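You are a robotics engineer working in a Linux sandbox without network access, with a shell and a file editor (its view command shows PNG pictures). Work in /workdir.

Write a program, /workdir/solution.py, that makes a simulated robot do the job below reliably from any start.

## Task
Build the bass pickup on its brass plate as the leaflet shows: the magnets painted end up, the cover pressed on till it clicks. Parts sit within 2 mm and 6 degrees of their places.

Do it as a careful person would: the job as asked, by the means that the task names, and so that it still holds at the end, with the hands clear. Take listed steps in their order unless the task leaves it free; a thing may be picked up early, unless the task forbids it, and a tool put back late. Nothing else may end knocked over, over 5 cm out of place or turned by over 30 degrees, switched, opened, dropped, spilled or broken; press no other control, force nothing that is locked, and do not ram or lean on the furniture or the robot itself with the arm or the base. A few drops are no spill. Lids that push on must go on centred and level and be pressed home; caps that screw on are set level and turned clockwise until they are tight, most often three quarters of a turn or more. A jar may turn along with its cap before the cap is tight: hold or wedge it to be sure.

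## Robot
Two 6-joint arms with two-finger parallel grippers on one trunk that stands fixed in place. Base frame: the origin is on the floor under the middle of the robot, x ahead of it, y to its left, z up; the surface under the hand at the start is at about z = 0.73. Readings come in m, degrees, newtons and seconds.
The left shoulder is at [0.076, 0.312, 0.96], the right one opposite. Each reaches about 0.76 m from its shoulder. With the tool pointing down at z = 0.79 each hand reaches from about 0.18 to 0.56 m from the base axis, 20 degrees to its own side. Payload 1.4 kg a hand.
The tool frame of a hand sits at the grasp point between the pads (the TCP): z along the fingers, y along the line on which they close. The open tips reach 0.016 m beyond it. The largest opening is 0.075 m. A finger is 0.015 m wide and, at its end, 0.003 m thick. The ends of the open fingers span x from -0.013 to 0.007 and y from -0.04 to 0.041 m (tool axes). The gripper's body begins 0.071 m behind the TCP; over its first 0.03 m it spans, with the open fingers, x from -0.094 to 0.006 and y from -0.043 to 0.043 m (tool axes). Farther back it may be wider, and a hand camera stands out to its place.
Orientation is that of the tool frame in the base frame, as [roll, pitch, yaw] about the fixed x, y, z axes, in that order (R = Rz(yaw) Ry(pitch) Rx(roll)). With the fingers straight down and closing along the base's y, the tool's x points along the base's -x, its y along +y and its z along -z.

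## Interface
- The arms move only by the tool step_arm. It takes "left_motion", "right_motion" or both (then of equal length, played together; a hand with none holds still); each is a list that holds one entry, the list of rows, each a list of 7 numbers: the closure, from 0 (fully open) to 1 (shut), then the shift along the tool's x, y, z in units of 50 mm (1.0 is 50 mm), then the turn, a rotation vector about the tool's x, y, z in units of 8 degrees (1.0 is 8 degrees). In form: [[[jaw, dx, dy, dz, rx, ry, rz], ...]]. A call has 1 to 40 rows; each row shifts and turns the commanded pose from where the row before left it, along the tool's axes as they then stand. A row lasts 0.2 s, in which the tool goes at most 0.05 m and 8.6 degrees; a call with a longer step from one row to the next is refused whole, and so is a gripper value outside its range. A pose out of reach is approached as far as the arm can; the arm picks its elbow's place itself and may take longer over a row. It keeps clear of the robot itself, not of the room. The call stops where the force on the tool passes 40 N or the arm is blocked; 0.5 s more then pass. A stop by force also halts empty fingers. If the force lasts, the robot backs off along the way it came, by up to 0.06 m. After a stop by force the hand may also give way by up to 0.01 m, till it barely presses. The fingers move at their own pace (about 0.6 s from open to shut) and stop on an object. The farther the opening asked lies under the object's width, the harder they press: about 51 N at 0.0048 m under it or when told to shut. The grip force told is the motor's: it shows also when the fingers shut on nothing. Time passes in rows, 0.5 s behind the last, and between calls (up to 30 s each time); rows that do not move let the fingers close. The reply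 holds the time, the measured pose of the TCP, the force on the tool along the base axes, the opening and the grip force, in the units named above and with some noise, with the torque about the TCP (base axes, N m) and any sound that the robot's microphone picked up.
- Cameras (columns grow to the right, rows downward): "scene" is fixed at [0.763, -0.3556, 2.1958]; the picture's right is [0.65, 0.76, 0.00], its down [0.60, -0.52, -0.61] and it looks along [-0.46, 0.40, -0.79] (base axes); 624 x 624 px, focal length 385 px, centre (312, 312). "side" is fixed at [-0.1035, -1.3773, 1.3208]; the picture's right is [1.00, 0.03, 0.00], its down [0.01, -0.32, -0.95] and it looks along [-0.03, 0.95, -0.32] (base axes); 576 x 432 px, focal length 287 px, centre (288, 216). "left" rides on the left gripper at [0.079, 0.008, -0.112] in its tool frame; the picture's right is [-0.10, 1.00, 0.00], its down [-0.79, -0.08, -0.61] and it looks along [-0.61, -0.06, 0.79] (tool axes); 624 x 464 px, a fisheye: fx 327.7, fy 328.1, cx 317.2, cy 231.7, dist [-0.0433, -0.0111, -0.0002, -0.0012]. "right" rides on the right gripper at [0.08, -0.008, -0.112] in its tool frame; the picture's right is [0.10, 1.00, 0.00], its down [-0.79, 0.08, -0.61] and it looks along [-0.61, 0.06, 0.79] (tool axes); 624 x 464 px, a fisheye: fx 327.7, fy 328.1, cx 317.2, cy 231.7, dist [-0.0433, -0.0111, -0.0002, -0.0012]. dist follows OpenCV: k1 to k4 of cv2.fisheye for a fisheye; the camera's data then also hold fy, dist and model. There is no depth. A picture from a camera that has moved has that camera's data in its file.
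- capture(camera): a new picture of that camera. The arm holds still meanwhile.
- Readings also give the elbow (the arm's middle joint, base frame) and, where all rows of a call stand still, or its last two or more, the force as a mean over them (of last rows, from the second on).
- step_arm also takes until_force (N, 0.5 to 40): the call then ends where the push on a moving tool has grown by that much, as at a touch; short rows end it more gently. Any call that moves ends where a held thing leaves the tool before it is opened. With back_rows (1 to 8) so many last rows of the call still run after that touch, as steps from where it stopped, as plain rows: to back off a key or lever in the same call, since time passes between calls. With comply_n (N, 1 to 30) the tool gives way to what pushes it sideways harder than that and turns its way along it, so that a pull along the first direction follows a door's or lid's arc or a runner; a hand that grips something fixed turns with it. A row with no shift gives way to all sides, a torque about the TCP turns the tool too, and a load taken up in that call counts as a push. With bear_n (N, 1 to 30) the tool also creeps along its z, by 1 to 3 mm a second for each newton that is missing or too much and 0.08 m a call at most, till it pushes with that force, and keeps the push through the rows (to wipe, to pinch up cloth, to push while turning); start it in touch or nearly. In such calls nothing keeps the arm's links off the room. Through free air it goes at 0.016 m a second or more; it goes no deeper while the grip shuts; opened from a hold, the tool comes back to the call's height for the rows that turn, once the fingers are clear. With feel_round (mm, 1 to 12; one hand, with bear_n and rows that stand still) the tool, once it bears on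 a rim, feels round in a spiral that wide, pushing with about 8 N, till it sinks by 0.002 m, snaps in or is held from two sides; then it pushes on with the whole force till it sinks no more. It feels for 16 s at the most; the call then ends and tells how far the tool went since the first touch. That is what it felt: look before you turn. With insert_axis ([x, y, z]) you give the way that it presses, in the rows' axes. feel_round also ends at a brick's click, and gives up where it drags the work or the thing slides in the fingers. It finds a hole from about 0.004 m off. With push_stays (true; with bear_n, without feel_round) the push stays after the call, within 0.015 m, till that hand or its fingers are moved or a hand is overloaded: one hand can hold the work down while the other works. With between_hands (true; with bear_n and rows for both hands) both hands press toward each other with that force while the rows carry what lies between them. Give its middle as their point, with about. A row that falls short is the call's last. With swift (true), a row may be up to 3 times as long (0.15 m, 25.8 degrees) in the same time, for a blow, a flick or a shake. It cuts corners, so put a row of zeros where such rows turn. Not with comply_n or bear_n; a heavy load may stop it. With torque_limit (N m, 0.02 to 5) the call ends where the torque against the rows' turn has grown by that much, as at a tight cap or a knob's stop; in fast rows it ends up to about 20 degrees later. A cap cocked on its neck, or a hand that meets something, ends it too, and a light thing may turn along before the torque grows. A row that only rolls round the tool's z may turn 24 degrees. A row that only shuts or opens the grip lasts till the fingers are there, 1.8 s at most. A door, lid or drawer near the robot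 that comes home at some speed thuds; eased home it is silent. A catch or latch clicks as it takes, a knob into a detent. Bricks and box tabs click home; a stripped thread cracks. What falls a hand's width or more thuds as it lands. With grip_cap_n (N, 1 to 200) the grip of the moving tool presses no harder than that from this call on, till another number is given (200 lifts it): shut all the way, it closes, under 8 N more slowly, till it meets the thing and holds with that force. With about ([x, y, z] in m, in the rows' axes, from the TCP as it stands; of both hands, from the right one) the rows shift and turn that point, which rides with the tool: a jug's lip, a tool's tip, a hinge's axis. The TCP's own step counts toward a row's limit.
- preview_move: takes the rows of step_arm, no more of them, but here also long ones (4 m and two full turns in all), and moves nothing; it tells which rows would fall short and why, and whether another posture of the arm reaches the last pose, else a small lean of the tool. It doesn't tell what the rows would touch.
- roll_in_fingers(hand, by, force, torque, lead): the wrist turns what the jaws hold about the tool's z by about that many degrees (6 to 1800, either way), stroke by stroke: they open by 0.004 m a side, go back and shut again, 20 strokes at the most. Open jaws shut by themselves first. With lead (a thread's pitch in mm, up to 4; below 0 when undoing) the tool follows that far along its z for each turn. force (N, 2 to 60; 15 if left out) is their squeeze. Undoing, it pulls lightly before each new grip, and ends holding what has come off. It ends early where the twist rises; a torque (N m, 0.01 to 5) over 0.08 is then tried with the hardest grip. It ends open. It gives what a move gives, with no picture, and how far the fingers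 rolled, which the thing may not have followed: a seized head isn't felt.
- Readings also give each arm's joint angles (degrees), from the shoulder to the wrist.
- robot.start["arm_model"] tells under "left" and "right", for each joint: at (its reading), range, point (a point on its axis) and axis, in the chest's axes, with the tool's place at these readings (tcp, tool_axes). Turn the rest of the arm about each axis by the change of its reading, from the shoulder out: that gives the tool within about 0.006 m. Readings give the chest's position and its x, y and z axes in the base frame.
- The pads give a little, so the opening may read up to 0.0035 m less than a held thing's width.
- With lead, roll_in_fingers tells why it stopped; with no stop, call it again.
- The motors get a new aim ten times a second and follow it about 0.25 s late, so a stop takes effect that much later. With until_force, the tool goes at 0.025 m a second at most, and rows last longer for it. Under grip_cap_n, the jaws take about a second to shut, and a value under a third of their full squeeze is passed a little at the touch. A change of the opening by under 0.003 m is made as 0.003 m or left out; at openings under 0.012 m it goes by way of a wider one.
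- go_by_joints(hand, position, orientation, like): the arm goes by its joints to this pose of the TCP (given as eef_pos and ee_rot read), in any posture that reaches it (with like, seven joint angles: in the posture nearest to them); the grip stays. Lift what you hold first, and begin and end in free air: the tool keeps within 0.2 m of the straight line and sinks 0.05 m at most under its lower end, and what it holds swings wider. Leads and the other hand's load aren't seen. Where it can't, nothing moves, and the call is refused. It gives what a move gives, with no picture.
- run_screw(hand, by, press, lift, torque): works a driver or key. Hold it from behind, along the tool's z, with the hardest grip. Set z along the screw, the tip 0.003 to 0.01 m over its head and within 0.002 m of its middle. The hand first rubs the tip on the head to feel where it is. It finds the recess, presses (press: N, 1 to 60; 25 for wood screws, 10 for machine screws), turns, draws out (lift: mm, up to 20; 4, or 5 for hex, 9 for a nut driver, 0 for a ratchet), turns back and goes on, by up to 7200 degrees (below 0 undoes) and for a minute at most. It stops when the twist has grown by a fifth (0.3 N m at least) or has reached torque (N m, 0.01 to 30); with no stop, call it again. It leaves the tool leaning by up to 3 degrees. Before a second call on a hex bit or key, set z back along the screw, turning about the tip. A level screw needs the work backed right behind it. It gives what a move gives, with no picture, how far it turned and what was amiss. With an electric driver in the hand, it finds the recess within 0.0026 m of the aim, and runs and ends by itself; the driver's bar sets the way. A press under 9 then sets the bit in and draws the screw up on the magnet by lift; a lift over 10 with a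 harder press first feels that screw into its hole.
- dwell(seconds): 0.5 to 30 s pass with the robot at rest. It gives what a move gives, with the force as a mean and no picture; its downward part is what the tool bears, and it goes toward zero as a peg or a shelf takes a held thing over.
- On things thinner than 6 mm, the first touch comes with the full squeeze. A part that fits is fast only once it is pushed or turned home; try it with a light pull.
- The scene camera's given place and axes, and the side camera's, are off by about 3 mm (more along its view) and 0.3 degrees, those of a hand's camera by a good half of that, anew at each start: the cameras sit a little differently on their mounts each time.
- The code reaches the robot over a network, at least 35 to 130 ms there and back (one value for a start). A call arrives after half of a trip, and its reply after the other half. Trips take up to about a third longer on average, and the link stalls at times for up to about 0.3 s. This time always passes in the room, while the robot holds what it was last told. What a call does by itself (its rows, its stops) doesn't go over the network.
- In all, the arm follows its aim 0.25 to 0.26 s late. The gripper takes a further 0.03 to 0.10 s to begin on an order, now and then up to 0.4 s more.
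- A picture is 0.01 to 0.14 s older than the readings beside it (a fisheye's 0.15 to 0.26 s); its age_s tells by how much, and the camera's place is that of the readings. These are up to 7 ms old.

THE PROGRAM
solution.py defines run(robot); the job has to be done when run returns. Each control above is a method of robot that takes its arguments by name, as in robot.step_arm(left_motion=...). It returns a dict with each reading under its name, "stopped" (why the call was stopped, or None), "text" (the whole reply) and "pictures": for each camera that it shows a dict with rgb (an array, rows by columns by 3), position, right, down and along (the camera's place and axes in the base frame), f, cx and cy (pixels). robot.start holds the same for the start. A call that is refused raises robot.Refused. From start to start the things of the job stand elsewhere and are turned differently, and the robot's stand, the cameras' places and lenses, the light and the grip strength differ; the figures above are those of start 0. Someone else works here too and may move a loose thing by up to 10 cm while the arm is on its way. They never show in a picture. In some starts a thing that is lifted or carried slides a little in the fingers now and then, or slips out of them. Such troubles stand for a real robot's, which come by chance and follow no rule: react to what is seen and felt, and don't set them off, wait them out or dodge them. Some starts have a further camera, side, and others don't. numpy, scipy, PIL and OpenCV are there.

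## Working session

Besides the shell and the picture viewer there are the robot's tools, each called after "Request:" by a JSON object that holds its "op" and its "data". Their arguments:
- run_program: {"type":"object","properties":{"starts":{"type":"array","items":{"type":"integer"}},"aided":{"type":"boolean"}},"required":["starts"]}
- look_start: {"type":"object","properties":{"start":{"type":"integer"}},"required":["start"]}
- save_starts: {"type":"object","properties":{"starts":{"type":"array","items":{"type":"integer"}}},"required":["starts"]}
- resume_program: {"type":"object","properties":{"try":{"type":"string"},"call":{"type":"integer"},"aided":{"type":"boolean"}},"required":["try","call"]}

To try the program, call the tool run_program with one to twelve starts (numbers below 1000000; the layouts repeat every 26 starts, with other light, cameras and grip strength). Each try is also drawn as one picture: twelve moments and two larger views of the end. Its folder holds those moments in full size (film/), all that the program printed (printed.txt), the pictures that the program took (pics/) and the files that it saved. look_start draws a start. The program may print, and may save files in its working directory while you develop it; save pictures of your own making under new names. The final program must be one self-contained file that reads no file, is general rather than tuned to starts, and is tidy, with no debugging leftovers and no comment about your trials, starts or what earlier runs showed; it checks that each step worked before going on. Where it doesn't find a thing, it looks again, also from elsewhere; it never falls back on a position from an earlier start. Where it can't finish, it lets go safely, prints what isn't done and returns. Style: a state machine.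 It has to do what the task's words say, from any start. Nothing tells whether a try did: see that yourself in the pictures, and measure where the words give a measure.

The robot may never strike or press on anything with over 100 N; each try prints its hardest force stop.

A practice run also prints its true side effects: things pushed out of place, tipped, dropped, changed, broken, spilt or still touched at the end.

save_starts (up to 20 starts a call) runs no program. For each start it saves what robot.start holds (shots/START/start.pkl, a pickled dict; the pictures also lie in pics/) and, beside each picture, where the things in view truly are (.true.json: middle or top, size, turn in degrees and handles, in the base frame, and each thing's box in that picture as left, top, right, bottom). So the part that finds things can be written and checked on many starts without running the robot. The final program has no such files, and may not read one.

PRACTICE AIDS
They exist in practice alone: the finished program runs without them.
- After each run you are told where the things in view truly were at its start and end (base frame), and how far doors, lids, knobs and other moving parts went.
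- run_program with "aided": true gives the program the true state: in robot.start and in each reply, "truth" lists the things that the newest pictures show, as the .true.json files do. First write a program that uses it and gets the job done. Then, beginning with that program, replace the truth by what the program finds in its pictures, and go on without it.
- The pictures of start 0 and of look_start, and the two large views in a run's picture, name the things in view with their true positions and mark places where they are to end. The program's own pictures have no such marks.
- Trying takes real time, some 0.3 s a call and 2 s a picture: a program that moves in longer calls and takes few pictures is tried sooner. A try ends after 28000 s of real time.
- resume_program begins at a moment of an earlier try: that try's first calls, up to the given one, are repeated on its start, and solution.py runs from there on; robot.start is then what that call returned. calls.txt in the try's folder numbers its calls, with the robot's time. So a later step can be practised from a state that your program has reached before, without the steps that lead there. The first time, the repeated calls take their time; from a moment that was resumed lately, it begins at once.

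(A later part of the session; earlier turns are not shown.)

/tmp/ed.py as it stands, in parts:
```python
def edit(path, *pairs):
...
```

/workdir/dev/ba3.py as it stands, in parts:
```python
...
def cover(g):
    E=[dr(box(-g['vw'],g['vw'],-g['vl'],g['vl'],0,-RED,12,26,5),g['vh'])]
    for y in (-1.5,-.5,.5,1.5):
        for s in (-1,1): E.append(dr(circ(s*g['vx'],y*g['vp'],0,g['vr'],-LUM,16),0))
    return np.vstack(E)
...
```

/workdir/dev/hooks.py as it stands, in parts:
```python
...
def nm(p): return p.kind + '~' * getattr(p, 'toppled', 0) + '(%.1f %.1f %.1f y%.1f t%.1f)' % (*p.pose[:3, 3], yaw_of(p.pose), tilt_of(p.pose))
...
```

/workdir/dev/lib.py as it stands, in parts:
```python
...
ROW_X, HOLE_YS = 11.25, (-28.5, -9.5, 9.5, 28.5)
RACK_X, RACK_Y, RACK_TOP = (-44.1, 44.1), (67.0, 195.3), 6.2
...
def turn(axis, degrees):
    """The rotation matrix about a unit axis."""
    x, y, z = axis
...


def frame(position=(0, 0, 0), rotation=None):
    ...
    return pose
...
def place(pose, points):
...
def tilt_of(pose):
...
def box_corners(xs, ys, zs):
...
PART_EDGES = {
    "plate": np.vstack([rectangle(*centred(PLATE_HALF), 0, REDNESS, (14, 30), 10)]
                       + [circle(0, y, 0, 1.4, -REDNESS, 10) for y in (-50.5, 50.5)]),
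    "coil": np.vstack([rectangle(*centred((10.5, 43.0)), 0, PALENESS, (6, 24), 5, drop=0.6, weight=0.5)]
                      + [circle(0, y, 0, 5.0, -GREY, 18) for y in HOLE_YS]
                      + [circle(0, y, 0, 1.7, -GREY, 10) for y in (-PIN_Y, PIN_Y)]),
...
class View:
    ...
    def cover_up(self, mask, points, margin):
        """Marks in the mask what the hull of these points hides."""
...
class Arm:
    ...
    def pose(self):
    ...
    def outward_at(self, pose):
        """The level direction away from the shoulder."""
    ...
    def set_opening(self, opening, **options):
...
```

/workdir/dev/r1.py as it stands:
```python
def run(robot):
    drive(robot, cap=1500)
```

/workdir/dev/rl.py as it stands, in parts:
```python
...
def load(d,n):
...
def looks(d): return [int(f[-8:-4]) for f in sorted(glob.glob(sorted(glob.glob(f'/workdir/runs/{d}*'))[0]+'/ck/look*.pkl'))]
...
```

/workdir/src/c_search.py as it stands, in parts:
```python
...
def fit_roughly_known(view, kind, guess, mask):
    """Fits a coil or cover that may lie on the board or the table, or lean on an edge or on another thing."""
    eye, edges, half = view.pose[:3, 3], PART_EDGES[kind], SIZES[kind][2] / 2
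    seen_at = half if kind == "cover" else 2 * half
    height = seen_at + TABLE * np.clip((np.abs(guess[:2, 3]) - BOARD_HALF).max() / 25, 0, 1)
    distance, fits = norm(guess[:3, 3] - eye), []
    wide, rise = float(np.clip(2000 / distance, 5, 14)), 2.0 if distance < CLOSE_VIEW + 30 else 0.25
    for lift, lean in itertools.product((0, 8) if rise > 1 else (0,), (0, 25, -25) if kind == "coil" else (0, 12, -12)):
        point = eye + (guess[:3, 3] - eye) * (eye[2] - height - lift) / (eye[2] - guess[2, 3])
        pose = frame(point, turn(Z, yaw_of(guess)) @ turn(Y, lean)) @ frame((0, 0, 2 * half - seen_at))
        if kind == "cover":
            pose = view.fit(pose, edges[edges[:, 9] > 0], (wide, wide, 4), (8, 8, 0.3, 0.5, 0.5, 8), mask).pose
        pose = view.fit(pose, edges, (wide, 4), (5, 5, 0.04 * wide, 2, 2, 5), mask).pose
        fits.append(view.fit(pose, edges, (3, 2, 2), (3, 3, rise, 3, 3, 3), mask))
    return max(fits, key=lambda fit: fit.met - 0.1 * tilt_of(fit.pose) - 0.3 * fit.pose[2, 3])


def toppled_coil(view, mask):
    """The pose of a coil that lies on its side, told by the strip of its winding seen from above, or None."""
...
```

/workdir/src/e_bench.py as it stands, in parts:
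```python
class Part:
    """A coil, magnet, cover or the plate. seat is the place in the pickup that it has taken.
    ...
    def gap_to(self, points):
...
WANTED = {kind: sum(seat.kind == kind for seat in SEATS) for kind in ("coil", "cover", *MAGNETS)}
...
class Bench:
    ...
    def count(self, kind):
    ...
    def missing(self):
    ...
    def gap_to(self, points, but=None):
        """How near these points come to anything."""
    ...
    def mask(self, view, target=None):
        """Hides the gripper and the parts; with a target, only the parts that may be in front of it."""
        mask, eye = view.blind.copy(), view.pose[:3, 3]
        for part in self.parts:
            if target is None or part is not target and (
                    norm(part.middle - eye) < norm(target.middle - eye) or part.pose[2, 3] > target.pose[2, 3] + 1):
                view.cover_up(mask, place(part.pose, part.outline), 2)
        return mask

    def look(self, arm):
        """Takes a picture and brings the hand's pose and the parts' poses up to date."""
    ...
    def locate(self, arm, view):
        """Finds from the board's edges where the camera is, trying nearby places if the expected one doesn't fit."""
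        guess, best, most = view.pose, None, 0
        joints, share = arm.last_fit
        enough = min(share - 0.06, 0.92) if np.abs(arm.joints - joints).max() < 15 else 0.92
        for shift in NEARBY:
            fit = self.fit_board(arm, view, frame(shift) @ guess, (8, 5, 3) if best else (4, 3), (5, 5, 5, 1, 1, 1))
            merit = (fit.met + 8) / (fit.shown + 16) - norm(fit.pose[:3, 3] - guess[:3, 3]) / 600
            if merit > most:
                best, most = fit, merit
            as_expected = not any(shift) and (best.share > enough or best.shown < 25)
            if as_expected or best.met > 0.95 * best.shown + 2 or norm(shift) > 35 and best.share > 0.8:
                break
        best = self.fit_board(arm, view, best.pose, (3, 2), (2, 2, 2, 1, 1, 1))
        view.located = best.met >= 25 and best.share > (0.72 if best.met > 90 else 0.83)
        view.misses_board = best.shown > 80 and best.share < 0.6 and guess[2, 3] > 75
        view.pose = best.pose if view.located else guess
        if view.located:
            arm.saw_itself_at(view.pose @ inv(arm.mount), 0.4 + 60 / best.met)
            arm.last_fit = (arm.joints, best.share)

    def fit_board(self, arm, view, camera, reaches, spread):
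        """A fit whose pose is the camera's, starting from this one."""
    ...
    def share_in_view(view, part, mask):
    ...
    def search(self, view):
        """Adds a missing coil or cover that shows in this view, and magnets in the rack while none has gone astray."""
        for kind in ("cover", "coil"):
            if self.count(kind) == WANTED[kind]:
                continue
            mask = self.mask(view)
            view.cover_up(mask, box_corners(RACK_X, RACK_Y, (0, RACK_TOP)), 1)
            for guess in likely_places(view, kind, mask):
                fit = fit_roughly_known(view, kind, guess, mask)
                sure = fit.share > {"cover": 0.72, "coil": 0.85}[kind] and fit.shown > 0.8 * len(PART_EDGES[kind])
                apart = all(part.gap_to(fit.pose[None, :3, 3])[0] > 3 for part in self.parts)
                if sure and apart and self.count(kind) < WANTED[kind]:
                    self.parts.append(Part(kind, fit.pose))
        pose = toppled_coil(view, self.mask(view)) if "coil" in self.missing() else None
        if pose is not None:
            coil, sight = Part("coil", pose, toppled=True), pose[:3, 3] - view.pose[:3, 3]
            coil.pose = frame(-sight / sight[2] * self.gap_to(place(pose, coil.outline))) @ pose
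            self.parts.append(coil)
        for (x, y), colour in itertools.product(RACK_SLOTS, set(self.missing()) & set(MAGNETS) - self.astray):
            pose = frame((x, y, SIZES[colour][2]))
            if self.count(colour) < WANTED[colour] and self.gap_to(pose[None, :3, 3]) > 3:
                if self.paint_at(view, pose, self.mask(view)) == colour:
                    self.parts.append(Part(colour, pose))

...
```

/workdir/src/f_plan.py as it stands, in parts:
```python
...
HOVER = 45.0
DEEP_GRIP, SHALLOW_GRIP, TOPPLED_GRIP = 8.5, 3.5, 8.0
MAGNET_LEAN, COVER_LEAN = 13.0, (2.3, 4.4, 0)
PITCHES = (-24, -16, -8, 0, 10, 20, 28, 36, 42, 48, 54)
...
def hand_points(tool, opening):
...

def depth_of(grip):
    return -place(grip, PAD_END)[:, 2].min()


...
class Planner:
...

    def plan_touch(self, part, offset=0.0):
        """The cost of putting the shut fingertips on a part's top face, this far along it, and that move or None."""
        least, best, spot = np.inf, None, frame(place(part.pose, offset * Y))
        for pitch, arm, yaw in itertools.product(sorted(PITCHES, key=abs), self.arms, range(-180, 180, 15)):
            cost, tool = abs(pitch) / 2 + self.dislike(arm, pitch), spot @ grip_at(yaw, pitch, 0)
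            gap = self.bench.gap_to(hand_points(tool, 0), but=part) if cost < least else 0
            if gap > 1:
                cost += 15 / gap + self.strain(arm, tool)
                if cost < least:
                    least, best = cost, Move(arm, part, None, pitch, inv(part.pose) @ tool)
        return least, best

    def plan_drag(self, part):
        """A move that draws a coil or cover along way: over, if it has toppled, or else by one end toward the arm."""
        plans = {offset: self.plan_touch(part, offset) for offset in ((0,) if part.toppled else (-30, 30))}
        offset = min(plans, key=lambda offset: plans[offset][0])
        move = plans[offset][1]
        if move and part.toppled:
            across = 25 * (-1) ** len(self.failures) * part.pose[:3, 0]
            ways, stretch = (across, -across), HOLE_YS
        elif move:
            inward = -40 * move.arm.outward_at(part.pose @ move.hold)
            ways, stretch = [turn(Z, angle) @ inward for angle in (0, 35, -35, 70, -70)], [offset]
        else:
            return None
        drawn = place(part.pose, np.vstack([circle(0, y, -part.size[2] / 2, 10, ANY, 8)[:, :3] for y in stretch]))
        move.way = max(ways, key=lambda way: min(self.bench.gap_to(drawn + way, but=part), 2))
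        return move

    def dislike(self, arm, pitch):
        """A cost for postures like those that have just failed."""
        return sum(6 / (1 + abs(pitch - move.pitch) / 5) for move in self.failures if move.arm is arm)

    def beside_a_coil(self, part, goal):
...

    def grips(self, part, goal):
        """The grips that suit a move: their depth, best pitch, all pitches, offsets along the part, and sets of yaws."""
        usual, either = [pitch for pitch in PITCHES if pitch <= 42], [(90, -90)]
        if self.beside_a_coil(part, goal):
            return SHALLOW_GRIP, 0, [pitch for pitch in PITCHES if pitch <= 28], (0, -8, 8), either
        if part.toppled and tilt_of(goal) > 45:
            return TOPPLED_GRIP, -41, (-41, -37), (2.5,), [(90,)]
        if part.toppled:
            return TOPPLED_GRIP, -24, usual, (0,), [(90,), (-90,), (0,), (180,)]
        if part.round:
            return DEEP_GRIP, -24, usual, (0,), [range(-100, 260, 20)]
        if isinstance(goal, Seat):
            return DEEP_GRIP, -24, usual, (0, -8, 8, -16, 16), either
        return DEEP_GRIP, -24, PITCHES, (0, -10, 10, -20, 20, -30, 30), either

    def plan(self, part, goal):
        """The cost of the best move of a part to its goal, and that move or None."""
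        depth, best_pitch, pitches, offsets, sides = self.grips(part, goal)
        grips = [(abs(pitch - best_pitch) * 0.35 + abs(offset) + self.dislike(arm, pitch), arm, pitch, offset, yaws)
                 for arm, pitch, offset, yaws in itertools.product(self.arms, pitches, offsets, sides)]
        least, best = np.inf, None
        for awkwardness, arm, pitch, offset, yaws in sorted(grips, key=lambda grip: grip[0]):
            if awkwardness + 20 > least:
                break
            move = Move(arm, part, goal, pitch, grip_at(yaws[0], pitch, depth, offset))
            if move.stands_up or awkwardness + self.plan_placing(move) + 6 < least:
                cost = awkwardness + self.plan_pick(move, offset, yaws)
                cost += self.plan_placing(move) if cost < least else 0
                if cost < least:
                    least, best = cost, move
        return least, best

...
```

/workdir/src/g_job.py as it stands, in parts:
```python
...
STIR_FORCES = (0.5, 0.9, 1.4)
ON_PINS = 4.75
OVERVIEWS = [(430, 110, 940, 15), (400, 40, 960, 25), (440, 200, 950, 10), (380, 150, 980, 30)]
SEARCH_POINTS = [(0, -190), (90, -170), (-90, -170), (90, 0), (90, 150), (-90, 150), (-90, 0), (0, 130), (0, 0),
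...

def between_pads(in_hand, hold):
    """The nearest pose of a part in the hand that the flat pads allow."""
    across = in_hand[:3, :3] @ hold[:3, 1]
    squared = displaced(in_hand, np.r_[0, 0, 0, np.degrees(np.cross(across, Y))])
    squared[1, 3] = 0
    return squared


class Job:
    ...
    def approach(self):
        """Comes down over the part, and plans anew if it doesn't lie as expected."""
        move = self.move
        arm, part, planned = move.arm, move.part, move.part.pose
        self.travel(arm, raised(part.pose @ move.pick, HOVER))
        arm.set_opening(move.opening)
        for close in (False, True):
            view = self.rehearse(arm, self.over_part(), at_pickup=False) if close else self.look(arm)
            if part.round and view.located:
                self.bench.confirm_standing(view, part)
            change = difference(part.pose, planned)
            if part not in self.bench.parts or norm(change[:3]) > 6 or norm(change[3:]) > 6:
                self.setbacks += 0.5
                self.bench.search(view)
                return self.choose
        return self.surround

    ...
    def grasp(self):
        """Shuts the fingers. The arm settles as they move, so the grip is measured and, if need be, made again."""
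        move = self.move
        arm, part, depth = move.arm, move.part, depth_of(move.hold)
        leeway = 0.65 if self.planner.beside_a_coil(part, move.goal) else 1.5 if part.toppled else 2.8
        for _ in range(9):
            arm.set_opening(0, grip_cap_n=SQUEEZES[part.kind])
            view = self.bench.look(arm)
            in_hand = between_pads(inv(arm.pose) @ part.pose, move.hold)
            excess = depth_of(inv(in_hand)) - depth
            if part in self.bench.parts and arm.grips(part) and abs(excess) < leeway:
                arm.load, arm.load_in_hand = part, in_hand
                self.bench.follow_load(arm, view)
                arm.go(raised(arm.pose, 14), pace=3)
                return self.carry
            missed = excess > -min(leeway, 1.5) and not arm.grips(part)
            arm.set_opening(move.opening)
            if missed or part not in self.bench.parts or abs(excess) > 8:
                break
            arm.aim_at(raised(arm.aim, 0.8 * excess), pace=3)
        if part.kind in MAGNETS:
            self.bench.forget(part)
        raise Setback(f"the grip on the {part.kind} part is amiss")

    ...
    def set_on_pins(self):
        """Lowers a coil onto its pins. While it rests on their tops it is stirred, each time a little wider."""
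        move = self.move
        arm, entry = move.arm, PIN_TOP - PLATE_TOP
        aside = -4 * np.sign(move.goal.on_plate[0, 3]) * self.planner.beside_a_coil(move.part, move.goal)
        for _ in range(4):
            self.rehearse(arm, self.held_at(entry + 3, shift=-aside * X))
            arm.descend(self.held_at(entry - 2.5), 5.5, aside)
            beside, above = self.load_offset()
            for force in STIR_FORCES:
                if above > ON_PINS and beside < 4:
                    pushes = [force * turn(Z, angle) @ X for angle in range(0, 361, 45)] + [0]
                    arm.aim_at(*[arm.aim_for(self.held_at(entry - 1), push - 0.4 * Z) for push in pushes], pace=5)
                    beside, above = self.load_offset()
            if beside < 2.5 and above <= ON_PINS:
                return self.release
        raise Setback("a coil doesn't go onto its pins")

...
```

View /tmp/p.png

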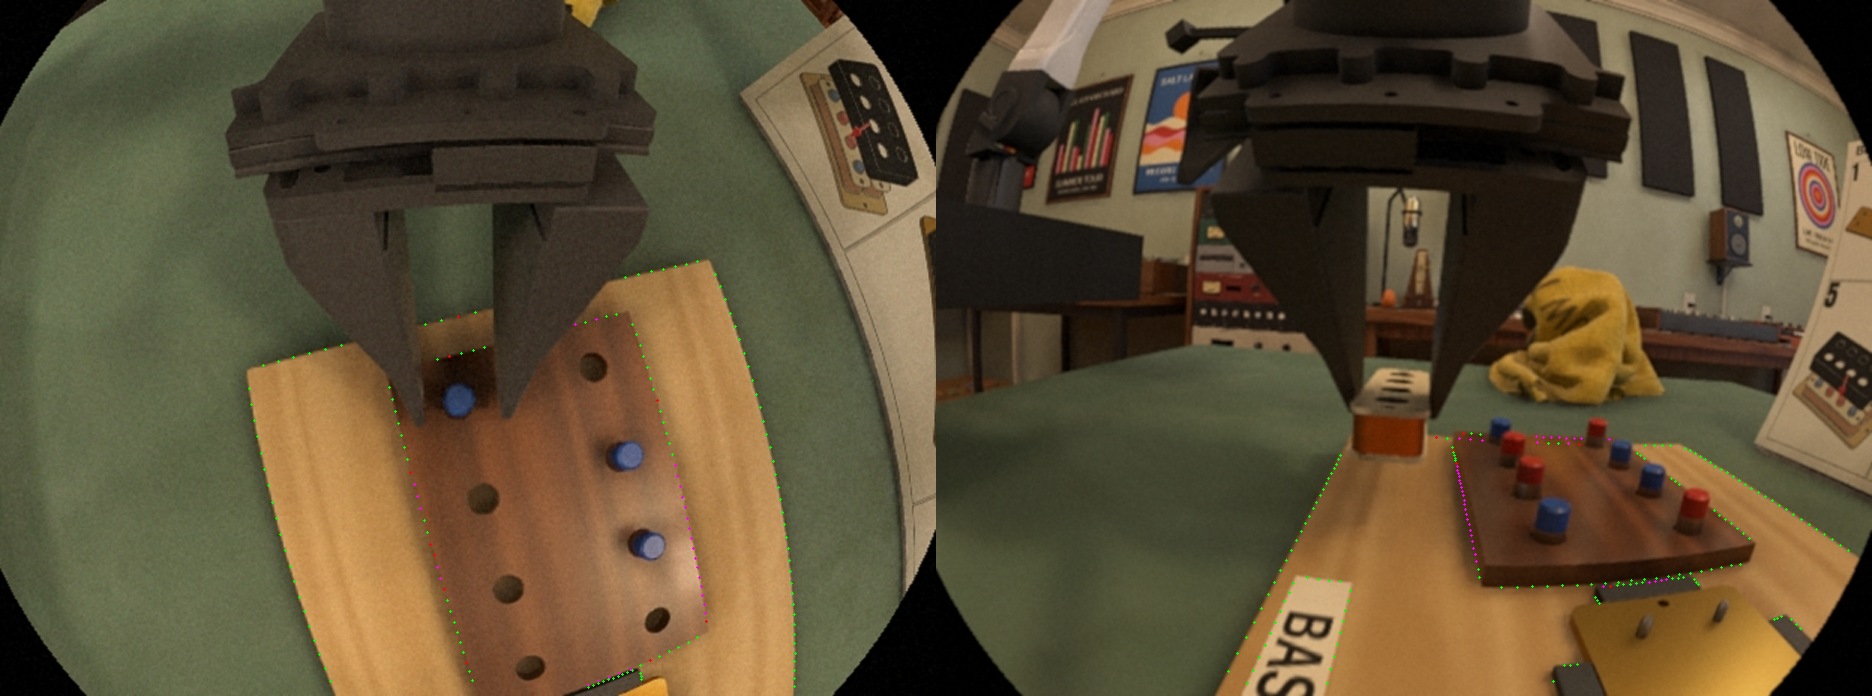

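```bash
cd /workdir && grep -E "^ look" runs/026_start24/log.txt | sed -n 11,16p | cut -c1-150; grep -E "^ look 2[01]" runs/026_start23/log.txt | cut -c1-150; python3 dev/v.py 026_start24 3 all 1 57 61 65; cp /tmp/p.png /tmp/p1.png; python3 dev/v.py 026_start23 3 all 1 $(grep -E "^ look 2[01]" runs/026_start23/log.txt | awk '{print $2}' | sed -n 2,4p); python3 -c "
import cv2,numpy as np
cv2.imwrite('/tmp/p.png',np.vstack([cv2.imread('/tmp/p1.png'),cv2.imread('/tmp/p.png')]))"
```

```text
 look 53 l ok corr [ 1.38  0.78  0.6   0.03 -0.1   0.06] op 30.8 board:234/269,..83..,234/269 coil:16/152,18/152 plate:56/70 cover:159/177 load coil(1
 look 57 l ok corr [-0.29  1.02  0.    0.21 -0.14 -0.02] op 74.5 board:248/278,..83..,246/279 plate:97/108  
 look 61 l ok corr [ 0.46  1.22  0.29 -0.06 -0.01  0.17] op 74.5 board:247/285,247/285 plate:97/108  
 look 65 l ok corr [ 0.74  0.36 -2.24 -0.14 -0.18 -0.03] op 74.5 board:267/285,266/286 coil:152/152  
 look 69 l ok corr [ 0.23  1.61 -0.79 -0.27 -0.19  0.03] op 74.5 board:286/314,..83..,286/314  
 look 73 l ok corr [-0.46 -0.24  0.26  0.11  0.19 -0.06] op 74.5 board:188/239,..318..,187/239  
 look 21 r ok corr [ 0.32  0.28 -0.36  0.06  0.14  0.28] op 35.0 board:169/184,170/188 coil:142/152  
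 look 200 r ok corr [ 1.05 -0.89  0.83  0.08 -0.27 -0.27] op 30.8 board:246/281,..83..,248/283 coil:5/152,13/152,49/59 plate:34/54 load coil(-0.5 -17.
 look 205 l ok corr [-0.06  3.03 -0.94  0.28  0.1   0.05] op 75.0 board:250/263,249/263 plate:70/78 coil:141/152  
 look 209 l ok corr [-0.93 -1.65 -0.04  0.04  0.02 -0.18] op 75.0 board:272/281,272/281 plate:73/79 coil:135/152  
 look 213 l ok corr [ 1.45  1.87  0.14 -0.15 -0.11  0.19] op 75.0 board:262/273,278/287  
 look 217 l ok corr [ 0.13  1.33  1.71 -0.01  0.13  0.16] op 75.0 board:297/316,297/316  
```

View /tmp/p.png

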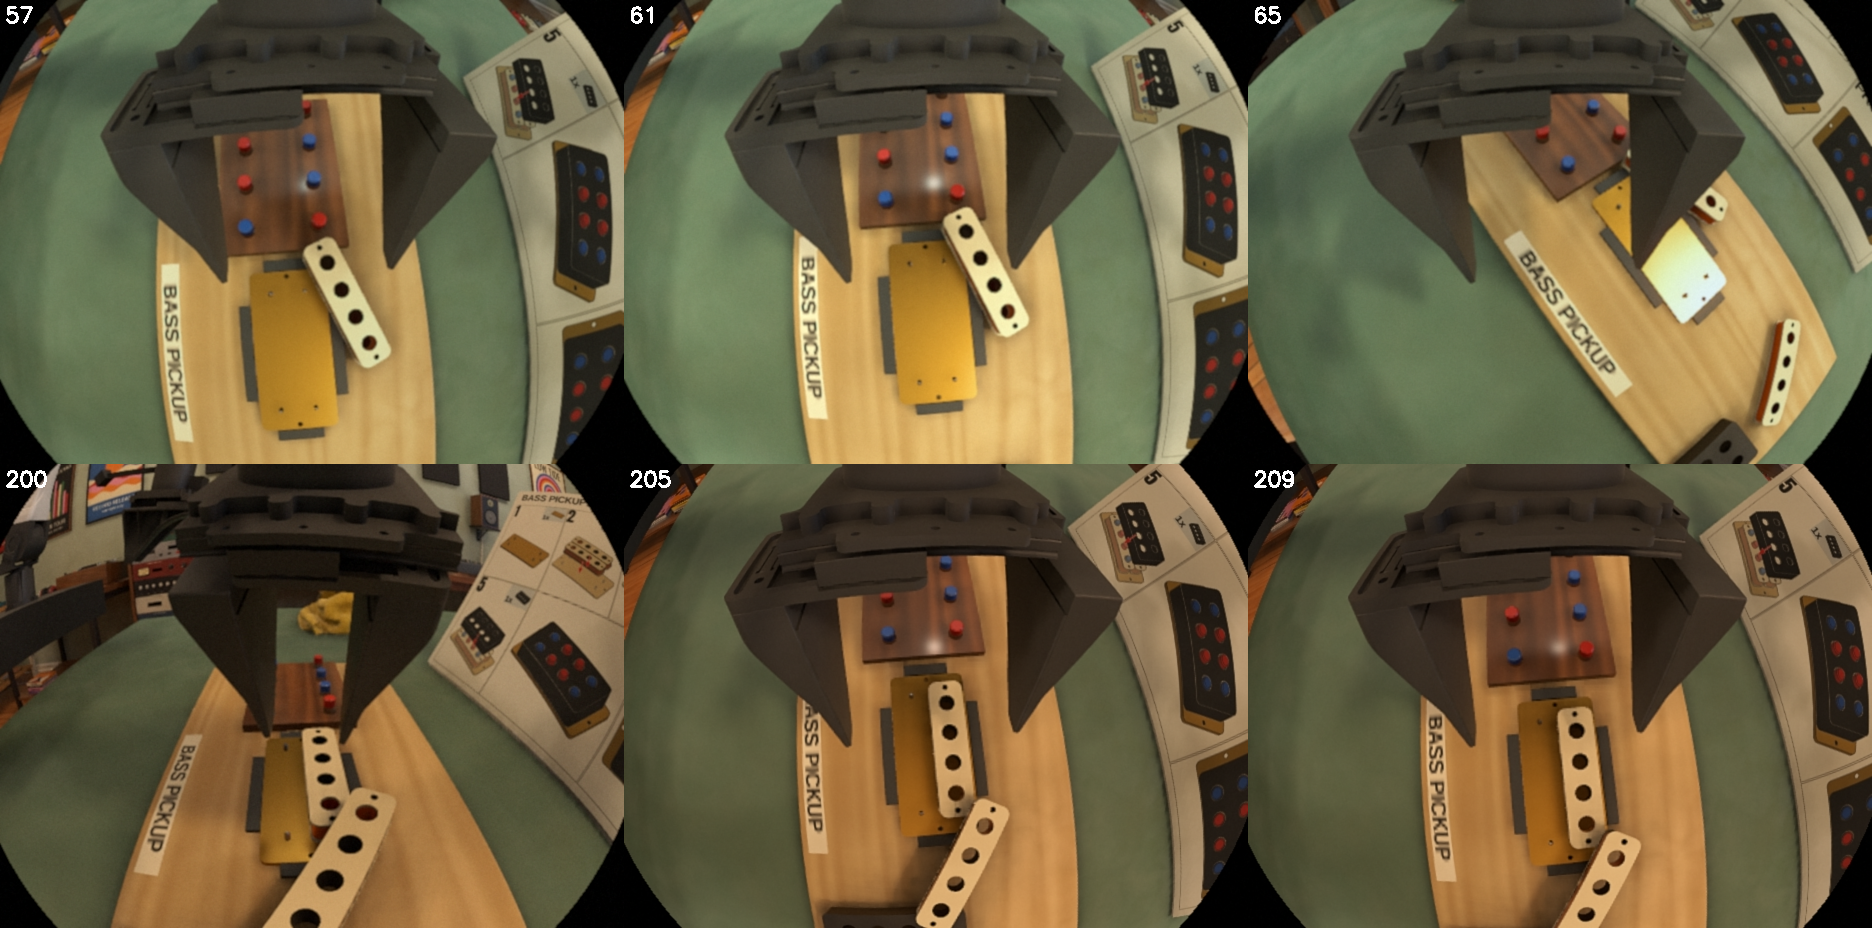

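```bash
cd /workdir && python3 dev/t15.py coil 026_start24 57 61 69; python3 dev/t15.py coil 026_start23 205 209 213 217 221 225 229
```

```text
57 [32. 46.] 18 -> coil(30.0 45.2 17.0 y21.4 t1.4) 92 105 d205
57 [ 0. 60.] 78 -> coil(-1.3 59.1 13.5 y82.2 t1.1) 26 91 d209
57 [236.  40.] -18 -> coil(237.1 43.1 7.3 y-27.9 t25.2) 39 152 d316
57 [-28.   0.] -0 -> coil(-27.6 0.0 12.8 y0.0 t27.0) 27 152 d207
  found [] 1.4s
61 [32. 48.] 18 -> coil(29.5 44.7 20.0 y21.4 t3.5) 90 104 d205
61 [ 0. 60.] 78 -> coil(-0.9 59.4 13.3 y83.1 t1.3) 29 91 d213
61 [236.  42.] -18 -> coil(239.4 43.7 6.1 y-29.8 t25.5) 49 152 d328
61 [-28.   0.] -0 -> coil(-28.3 -0.8 12.0 y0.1 t27.4) 27 152 d204
  found [] 1.4s
69 [-28.   4.] -0 -> coil(-27.0 6.2 14.1 y-0.2 t25.9) 33 122 d243
69 [236.  28.] -12 -> coil(243.2 27.9 5.0 y-19.5 t2.9) 22 151 d332
69 [-78.  12.] -0 -> coil(-73.5 17.5 21.8 y0.6 t2.6) 50 96 d243
69 [226. -66.] -6 -> coil(233.8 -73.4 5.0 y-2.6 t0.7) 21 72 d371
  found [] 1.4s
205 [ 12. -80.] -30 -> coil(9.0 -74.5 29.5 y-30.9 t1.5) 103 105 d191
205 [236. -90.] 6 -> coil(234.6 -87.1 8.2 y5.6 t27.2) 39 152 d325
205 [230.  24.] -18 -> coil(230.4 25.6 7.4 y-20.5 t24.8) 54 152 d323
205 [236. 180.] -12 -> coil(242.1 182.8 5.0 y-12.6 t1.4) 43 146 d391
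  found [] 1.3s
209 [ 12. -82.] -30 -> coil(9.1 -74.7 29.3 y-31.2 t1.6) 103 103 d193
209 [-22. -92.] -84 -> coil(-23.7 -87.9 22.0 y-85.8 t0.2) 26 84 d204
209 [236. -94.] 6 -> coil(235.8 -91.8 7.7 y5.0 t27.8) 43 152 d329
209 [28. -2.] -0 -> coil(25.6 -4.0 21.3 y0.5 t25.7) 24 113 d193
  found [] 1.4s
213 [ 22. -82.] -30 -> coil(11.2 -75.5 27.0 y-29.4 t2.4) 109 111 d229
213 [-12. -94.] -84 -> coil(-14.8 -94.2 14.2 y-80.6 t0.4) 26 89 d235
213 [-32.   0.] -0 -> coil(-33.4 0.2 13.7 y-0.1 t0.6) 21 147 d211
213 [236.  20.] -18 -> coil(240.4 22.7 6.9 y-24.8 t23.0) 46 152 d399
  found [] 1.4s
217 [-28.   4.] -0 -> coil(-25.7 9.7 22.2 y-0.3 t26.2) 30 116 d237
217 [234.  22.] -18 -> coil(232.0 22.8 8.7 y-20.6 t26.5) 51 152 d326
217 [-54.  -8.] 60 -> coil(-50.8 -3.9 15.0 y60.5 t25.2) 30 124 d256
217 [-80.  10.] -0 -> coil(-77.1 13.5 14.0 y1.1 t2.4) 42 102 d255
  found [] 1.3sTraceback (most recent call last):
  File "/workdir/dev/t15.py", line 5, in <module>
    b,a,pic,d=load(run,n); v=b.look(a)
              ~~~~^^^^^^^
  File "/workdir/dev/rl.py", line 10, in load
    pre,pic,reading,joints,opening=pickle.load(open(f'{d}/ck/look{int(n):04d}.pkl','rb'))
                                               ~~~~^^^^^^^^^^^^^^^^^^^^^^^^^^^^^^^^^^^^^
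FileNotFoundError: [Errno 2] No such file or directory: '/workdir/runs/026_start23/ck/look0221.pkl'
```

```bash
cd /workdir && cp -r src /tmp/src_026 && python3 - <<'E'
import sys,re; sys.path.insert(0,'/workdir/dev'); from ed import edit
edit('src/c_search.py',
("""    for lift, lean in itertools.product((0, 8) if rise > 1 else (0,), (0, 25, -25) if kind == "coil" else (0, 12, -12)):
""","""    leans = (0, 25, -25) if kind == "coil" else (0, 12, -12, 28, -28)
    for lift, lean in itertools.product((0, 8, 18) if rise > 1 else (0,), leans):
"""))
edit('src/e_bench.py',
("""            fit = self.fit_board(arm, view, frame(shift) @ guess, (8, 5, 3) if best else (4, 3), (5, 5, 5, 1, 1, 1))
""","""            reaches = (4, 3) if not best else (8, 5, 3) if best.share > 0.8 else (12, 8, 5, 3)
            fit = self.fit_board(arm, view, frame(shift) @ guess, reaches, np.repeat((5, 1), 3) * max(reaches[0] / 8, 1))
"""),
("""            if target is None or part is not target and (
                    norm(part.middle - eye) < norm(target.middle - eye) or part.pose[2, 3] > target.pose[2, 3] + 1):
""","""            nearer = target and norm(part.middle - eye) < norm(target.middle - eye)
            if not target or part is not target and part.pose[2, 3] > target.pose[2, 3] + (-8 if nearer else 1):
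"""),
(("        for kind in (\"cover\", \"coil\"):\n            if self.count(kind) == WANTED[kind]:","        pose = toppled_coil("),
'''        masked = self.mask(view)
        view.cover_up(masked, box_corners(RACK_X, RACK_Y, (0, RACK_TOP)), 1)
        for kind in ("cover", "coil"):
            for mask in (masked, view.blind) if kind in self.astray else (masked,):
                for guess in likely_places(view, kind, mask) if kind in self.missing() else ():
                    fit = fit_roughly_known(view, kind, guess, mask)
                    sure = fit.share > {"cover": 0.72, "coil": 0.85}[kind] and fit.met > 0.6 * len(PART_EDGES[kind])
                    apart = all(part.gap_to(fit.pose[None, :3, 3])[0] > 5 for part in self.parts if part.kind == kind)
                    if sure and apart and kind in self.missing():
                        self.parts.append(Part(kind, fit.pose))
                        view.cover_up(masked, place(fit.pose, self.parts[-1].outline), 2)
'''))
edit('src/f_plan.py',
("def plan_touch(self, part, offset=0.0):","def plan_touch(self, part, point=(0, 0, 0)):"),
("on a part's top face, this far along it, and that move or None","on a point of a part's top face, and that move or None"),
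("frame(place(part.pose, offset * Y))","frame(place(part.pose, point))"),
(("    def plan_drag(self, part):","    def dislike(self"),'''    def plan_drag(self, part):
        """A move that draws a toppled coil over by an edge, or a coil or cover toward the arm by an end, or None."""
        least, best = np.inf, None
        for point in np.outer((1, -1), 5 * X if part.toppled else 30 * Y):
            cost, move = self.plan_touch(part, point)
            if not move:
                continue
            outward = move.arm.outward_at(part.pose)
            ways = [turn(Z, angle) @ (-40 * outward) for angle in (0, 35, -35, 70, -70)]
            drawn = place(part.pose, point + box_corners((-8, 8), (-40, 0, 40) if part.toppled else (-10, 10), [-7]))
            for way in [part.pose[:3, :3] @ (5 * point)] if part.toppled else ways:
                total = cost + way @ outward / 2 - 20 * min(self.bench.gap_to(drawn + way, but=part), 2)
                if total < least:
                    least, best, move.way = total, move, way
        return best

'''),
(("    def grips(self, part, goal):","        least, best = np.inf, None\n        for awkwardness"),'''    def grips(self, part, goal):
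        """The grips that suit a move."""
        usual = [pitch for pitch in PITCHES if pitch <= 42]
        if part.toppled and tilt_of(goal) > 45:
            return grip_family(TOPPLED_GRIP, (-41, -37), (2.5,), [(90,)])
        if part.toppled:
            return grip_family(TOPPLED_GRIP, usual, (0,), [(90,), (-90,), (0,), (180,)])
        if part.round:
            return grip_family(DEEP_GRIP, usual, (0,), [range(-100, 260, 20)])
        shallow = grip_family(SHALLOW_GRIP, (0, -24, -16, -8, 10, 20, 28), (0, -8, 8), awkwardness=40)
        if self.beside_a_coil(part, goal):
            return shallow
        if isinstance(goal, Seat):
            return grip_family(DEEP_GRIP, usual, (0, -8, 8, -16, 16)) + shallow
        return grip_family(DEEP_GRIP, PITCHES, (0, -10, 10, -20, 20, -30, 30)) + shallow

    def plan(self, part, goal):
        """The cost of the best move of a part to its goal, and that move or None."""
        grips = [(awkwardness + self.dislike(arm, pitch), arm, depth, pitch, offset, yaws)
                 for arm in self.arms for awkwardness, depth, pitch, offset, yaws in self.grips(part, goal)]
'''),
("        for awkwardness, arm, pitch, offset, yaws in sorted","        for awkwardness, arm, depth, pitch, offset, yaws in sorted"),
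("def depth_of(grip):",'''def grip_family(depth, pitches, offsets, sides=((90, -90),), awkwardness=0):
    """Grips as (awkwardness, depth, pitch, offset along the part, yaws to choose from). The first pitch is the best."""
    return [(awkwardness + 0.35 * abs(pitch - pitches[0]) + abs(offset), depth, pitch, offset, yaws)
            for pitch, offset, yaws in itertools.product(pitches, offsets, sides)]


def depth_of(grip):'''),
("DEEP_GRIP, SHALLOW_GRIP, TOPPLED_GRIP = 8.5, 3.5, 8.0","DEEP_GRIP, TOPPLED_GRIP, SHALLOW_GRIP, LEAST_GRIP = 8.5, 8.0, 3.5, 2.6"))
edit('src/g_job.py',
("ON_PINS = 4.75\n",""),
("def between_pads(",'''def is_on_pins(beside, above):
    """Whether a held coil, this far from its seat, has the pins' tips in its holes."""
    return beside < 2.5 and above < 4.75 or beside < 1.1 and above < 5.5


def between_pads('''),
("                if above > ON_PINS and beside < 4:","                if beside < 4 and not is_on_pins(beside, above):"),
("            if beside < 2.5 and above <= ON_PINS:","            if is_on_pins(beside, above):"),
("""            if part not in self.bench.parts or norm(change[:3]) > 6 or norm(change[3:]) > 6:
""","""            hemmed_in = self.bench.gap_to(hand_points(part.pose @ move.pick, move.opening), but=part) < -0.5
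            if part not in self.bench.parts or norm(change[:3]) > 6 or norm(change[3:]) > 6 or hemmed_in:
"""),
("""        for _ in range(9):
            arm.set_opening(0,""","""        for attempt in range(9):
            least = max(depth - leeway, LEAST_GRIP + 0.25) if attempt < 3 or part.toppled else LEAST_GRIP
            arm.set_opening(0,"""),
("arm.grips(part) and abs(excess) < leeway:","arm.grips(part) and least - depth < excess < leeway:"))
E
dev/build.sh dev/r1.py; sed -n '/def search(self/,/def search_for/p' src/e_bench.py; python3 dev/t15.py coil 026_start24 57 61 | grep found; python3 dev/t15.py coil 026_start23 205 209 213 | grep found; python3 dev/rl.py 026_start20 22; python3 dev/sim.py 7 11 0 5 23
```

```text
    def search(self, view):
        """Adds a missing coil or cover that shows in this view, and magnets in the rack while none has gone astray."""
        masked = self.mask(view)
        view.cover_up(masked, box_corners(RACK_X, RACK_Y, (0, RACK_TOP)), 1)
        for kind in ("cover", "coil"):
            for mask in (masked, view.blind) if kind in self.astray else (masked,):
                for guess in likely_places(view, kind, mask) if kind in self.missing() else ():
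                    fit = fit_roughly_known(view, kind, guess, mask)
                    sure = fit.share > {"cover": 0.72, "coil": 0.85}[kind] and fit.met > 0.6 * len(PART_EDGES[kind])
                    apart = all(part.gap_to(fit.pose[None, :3, 3])[0] > 5 for part in self.parts if part.kind == kind)
                    if sure and apart and kind in self.missing():
                        self.parts.append(Part(kind, fit.pose))
                        view.cover_up(masked, place(fit.pose, self.parts[-1].outline), 2)
        pose = toppled_coil(view, self.mask(view)) if "coil" in self.missing() else None
        if pose is not None:
            coil, sight = Part("coil", pose, toppled=True), pose[:3, 3] - view.pose[:3, 3]
            coil.pose = frame(-sight / sight[2] * self.gap_to(place(pose, coil.outline))) @ pose
            self.parts.append(coil)
        for (x, y), colour in itertools.product(RACK_SLOTS, set(self.missing()) & set(MAGNETS) - self.astray):
            pose = frame((x, y, SIZES[colour][2]))
            if self.count(colour) < WANTED[colour] and self.gap_to(pose[None, :3, 3]) > 3:
                if self.paint_at(view, pose, self.mask(view)) == colour:
                    self.parts.append(Part(colour, pose))

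    def search_for_strays(self, view, earlier):
  found ['coil(30.0 45.2 17.0 y21.4 t1.4)'] 1.4s
  found ['coil(36.7 27.3 17.8 y21.8 t4.3)'] 2.1s
  found ['coil(9.0 -74.5 29.5 y-30.9 t1.5)'] 1.3s
  found ['coil(9.1 -74.7 29.3 y-31.2 t1.6)'] 1.4s
  found ['coil(11.2 -75.5 27.0 y-29.4 t2.4)'] 1.4s
22 r True [ 5.92  6.52 -0.84  1.75  1.31  0.43] board:112/183,..83..,164/191 cover:151/155 coil:144/152   0.7s
7 (550, 100) |coil:lp-24r12s8/11 |coil:DRAG right p42 at [  92.9 -230.8   31. ] yaw 15 way [-37.9 -12.6   0. ] slack 18 |cover:lp36s17/14 press:l p-8 y90 insp:l p20 y-30 58s
11 (550, 0) |coil:rp42s19/5 |coil:lp-24s38/5 |cover:rp-24s24/5 press:r p28 y30 insp:r p30 y30 6s
0 (550, -50) |coil:rp42s26/10 |coil:rp-16s27/9 |cover:rp36s38/11 press:r p28 y30 insp:r p20 y30 6s
5 (500, 100) |coil:lp20s14/18 |coil:lp28r6s13/25 |cover:lp-24s17/16 press:l p-0 y-90 insp:l p20 y-30 5s
23 (500, 50) |coil:rp42r18s38/15 |coil:rp28s25/11 |cover:lp36s19/23 press:l p-0 y75 insp:l p20 y-30 10s
```

```bash
cd /workdir && python3 - <<'E'
import sys,re; sys.path.insert(0,'/workdir/dev'); from ed import edit
edit('src/c_search.py',
("""    return max(fits, key=lambda fit: fit.met - 0.1 * tilt_of(fit.pose) - 0.3 * fit.pose[2, 3])
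""","""    best = max(fits, key=lambda fit: fit.met - 0.1 * tilt_of(fit.pose) - 0.3 * fit.pose[2, 3])
    a_hole_off = [view.fit(best.pose @ frame(way * (HOLE_YS[1] - HOLE_YS[0]) * Y), edges, (4, 3, 2), (3, 3, rise, 3, 3, 3), mask)
                  for way in (1, -1)]
    return max(best, *a_hole_off, key=lambda fit: fit.met)
"""))
edit('src/e_bench.py',
(("        masked = self.mask(view)\n","        pose = toppled_coil("),'''        self.search_for(view, "cover")
        self.search_for(view, "coil")
'''),
("    def search_for_strays(self, view, earlier):",'''    def search_for(self, view, kind):
        """Adds missing upright coils or the cover. One that has gone astray may lie on the rack or on other parts."""
        parts, parts_and_rack = self.mask(view), self.mask(view)
        view.cover_up(parts_and_rack, box_corners(RACK_X, RACK_Y, (0, RACK_TOP)), 1)
        for passed_over, hidden in [(parts_and_rack, parts)] + [(view.blind, view.blind)] * (kind in self.astray):
            for guess in likely_places(view, kind, passed_over) if kind in self.missing() else ():
                fit = fit_roughly_known(view, kind, guess, hidden)
                sure = fit.share > {"cover": 0.72, "coil": 0.85}[kind] and fit.met > 0.62 * len(PART_EDGES[kind])
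                new = all(part.gap_to(fit.pose[None, :3, 3])[0] > 5 for part in self.parts if part.kind == kind)
                if sure and new and kind in self.missing():
                    self.parts.append(Part(kind, fit.pose))

    def search_for_strays(self, view, earlier):'''))
E
dev/build.sh dev/r1.py; python3 dev/t15.py coil 026_start24 57 61 | grep found; python3 dev/t15.py coil 026_start23 205 209 213 | grep found
cat > dev/t21.py <<'E'
"""regression: remove loose coils/cover from the bench at recorded looks, search again (astray), compare"""
import sys; sys.path.insert(0,'/workdir/dev')
from rl import *
n_ok=n_bad=n_miss=0
for run in sys.argv[2:]:
  L=looks(run)
  for n in L[:12:2]+L[12::int(sys.argv[1])]:
    b,a,pic,d=load(run,n)
    if a.load: continue
    v=b.look(a)
    if not v.located or v.pose[2,3]<100: continue
    loose=[p for p in b.parts if p.kind in('coil','cover') and not p.seat]
    if not loose or b.missing(): continue
    b.parts=[p for p in b.parts if p not in loose]; b.astray={'coil','cover'}; n0=len(b.parts); b.search(v)
    for p in b.parts[n0:]:
        e=min([norm(p.pose[:3,3]-q.pose[:3,3]) for q in loose if q.kind==p.kind])
        if e>6 or p.toppled: n_bad+=1; print('BAD',run,n,nm(p),[nm(q) for q in loose if q.kind==p.kind],'d%.0f'%norm(p.middle-v.pose[:3,3]),flush=True)
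        else: n_ok+=1
    for q in loose:
        if b.share_in_view(v,q,v.blind)>0.9 and norm(q.middle-v.pose[:3,3])<260 and not any(p.kind==q.kind and norm(p.pose[:3,3]-q.pose[:3,3])<6 for p in b.parts[n0:]): n_miss+=1; print('miss',run,n,nm(q),flush=True)
print(n_ok,n_bad,n_miss)
E
(timeout 560 python3 dev/t21.py 12 025_start55 025_start56 025_start57 025_start60 025_start62 025_start63 > /tmp/a.txt 2>&1 &) ; timeout 560 python3 dev/t21.py 12 025_start64 025_start65 025_start67 025_start69 025_start70 025_start71; sleep 10; cat /tmp/a.txt
```

```text
  found ['coil(36.8 27.3 17.8 y22.1 t5.2)'] 1.7s
  found ['coil(36.7 27.2 18.1 y22.0 t5.5)'] 1.6s
  found ['coil(9.0 -74.5 29.5 y-30.9 t1.5)'] 1.5s
  found ['coil(9.1 -74.7 29.3 y-31.2 t1.6)'] 1.6s
  found ['coil(11.2 -75.5 27.0 y-29.4 t2.4)'] 1.6s
BAD 025_start65 224 cover(197.9 -11.3 -1.2 y-13.9 t33.9) ['cover(-50.2 -236.2 10.2 y78.4 t10.0)'] d304
BAD 025_start65 310 cover(-26.9 -225.0 10.0 y79.8 t26.9) ['cover(-51.9 -238.0 10.1 y78.3 t10.0)'] d435
BAD 025_start67 306 cover(187.1 167.4 11.6 y-3.6 t40.7) ['cover(-78.0 -177.1 16.0 y-43.6 t0.2)'] d227
BAD 025_start71 31 cover(132.2 369.8 8.1 y-87.3 t17.4) ['cover(-93.6 -221.2 12.8 y-5.2 t6.9)'] d509
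miss 025_start71 59 cover(-93.5 -221.3 12.6 y-5.1 t6.9)
27 4 1
miss 025_start55 17 coil(107.1 67.0 10.9 y47.7 t10.8)
BAD 025_start56 59 cover(161.8 84.4 7.7 y1.0 t16.8) ['cover(-52.6 -135.2 16.2 y2.8 t0.4)'] d375
BAD 025_start62 31 cover(145.7 -21.9 17.0 y5.5 t23.7) ['cover(-51.6 -135.1 15.2 y3.2 t5.1)'] d244
31 2 1
```

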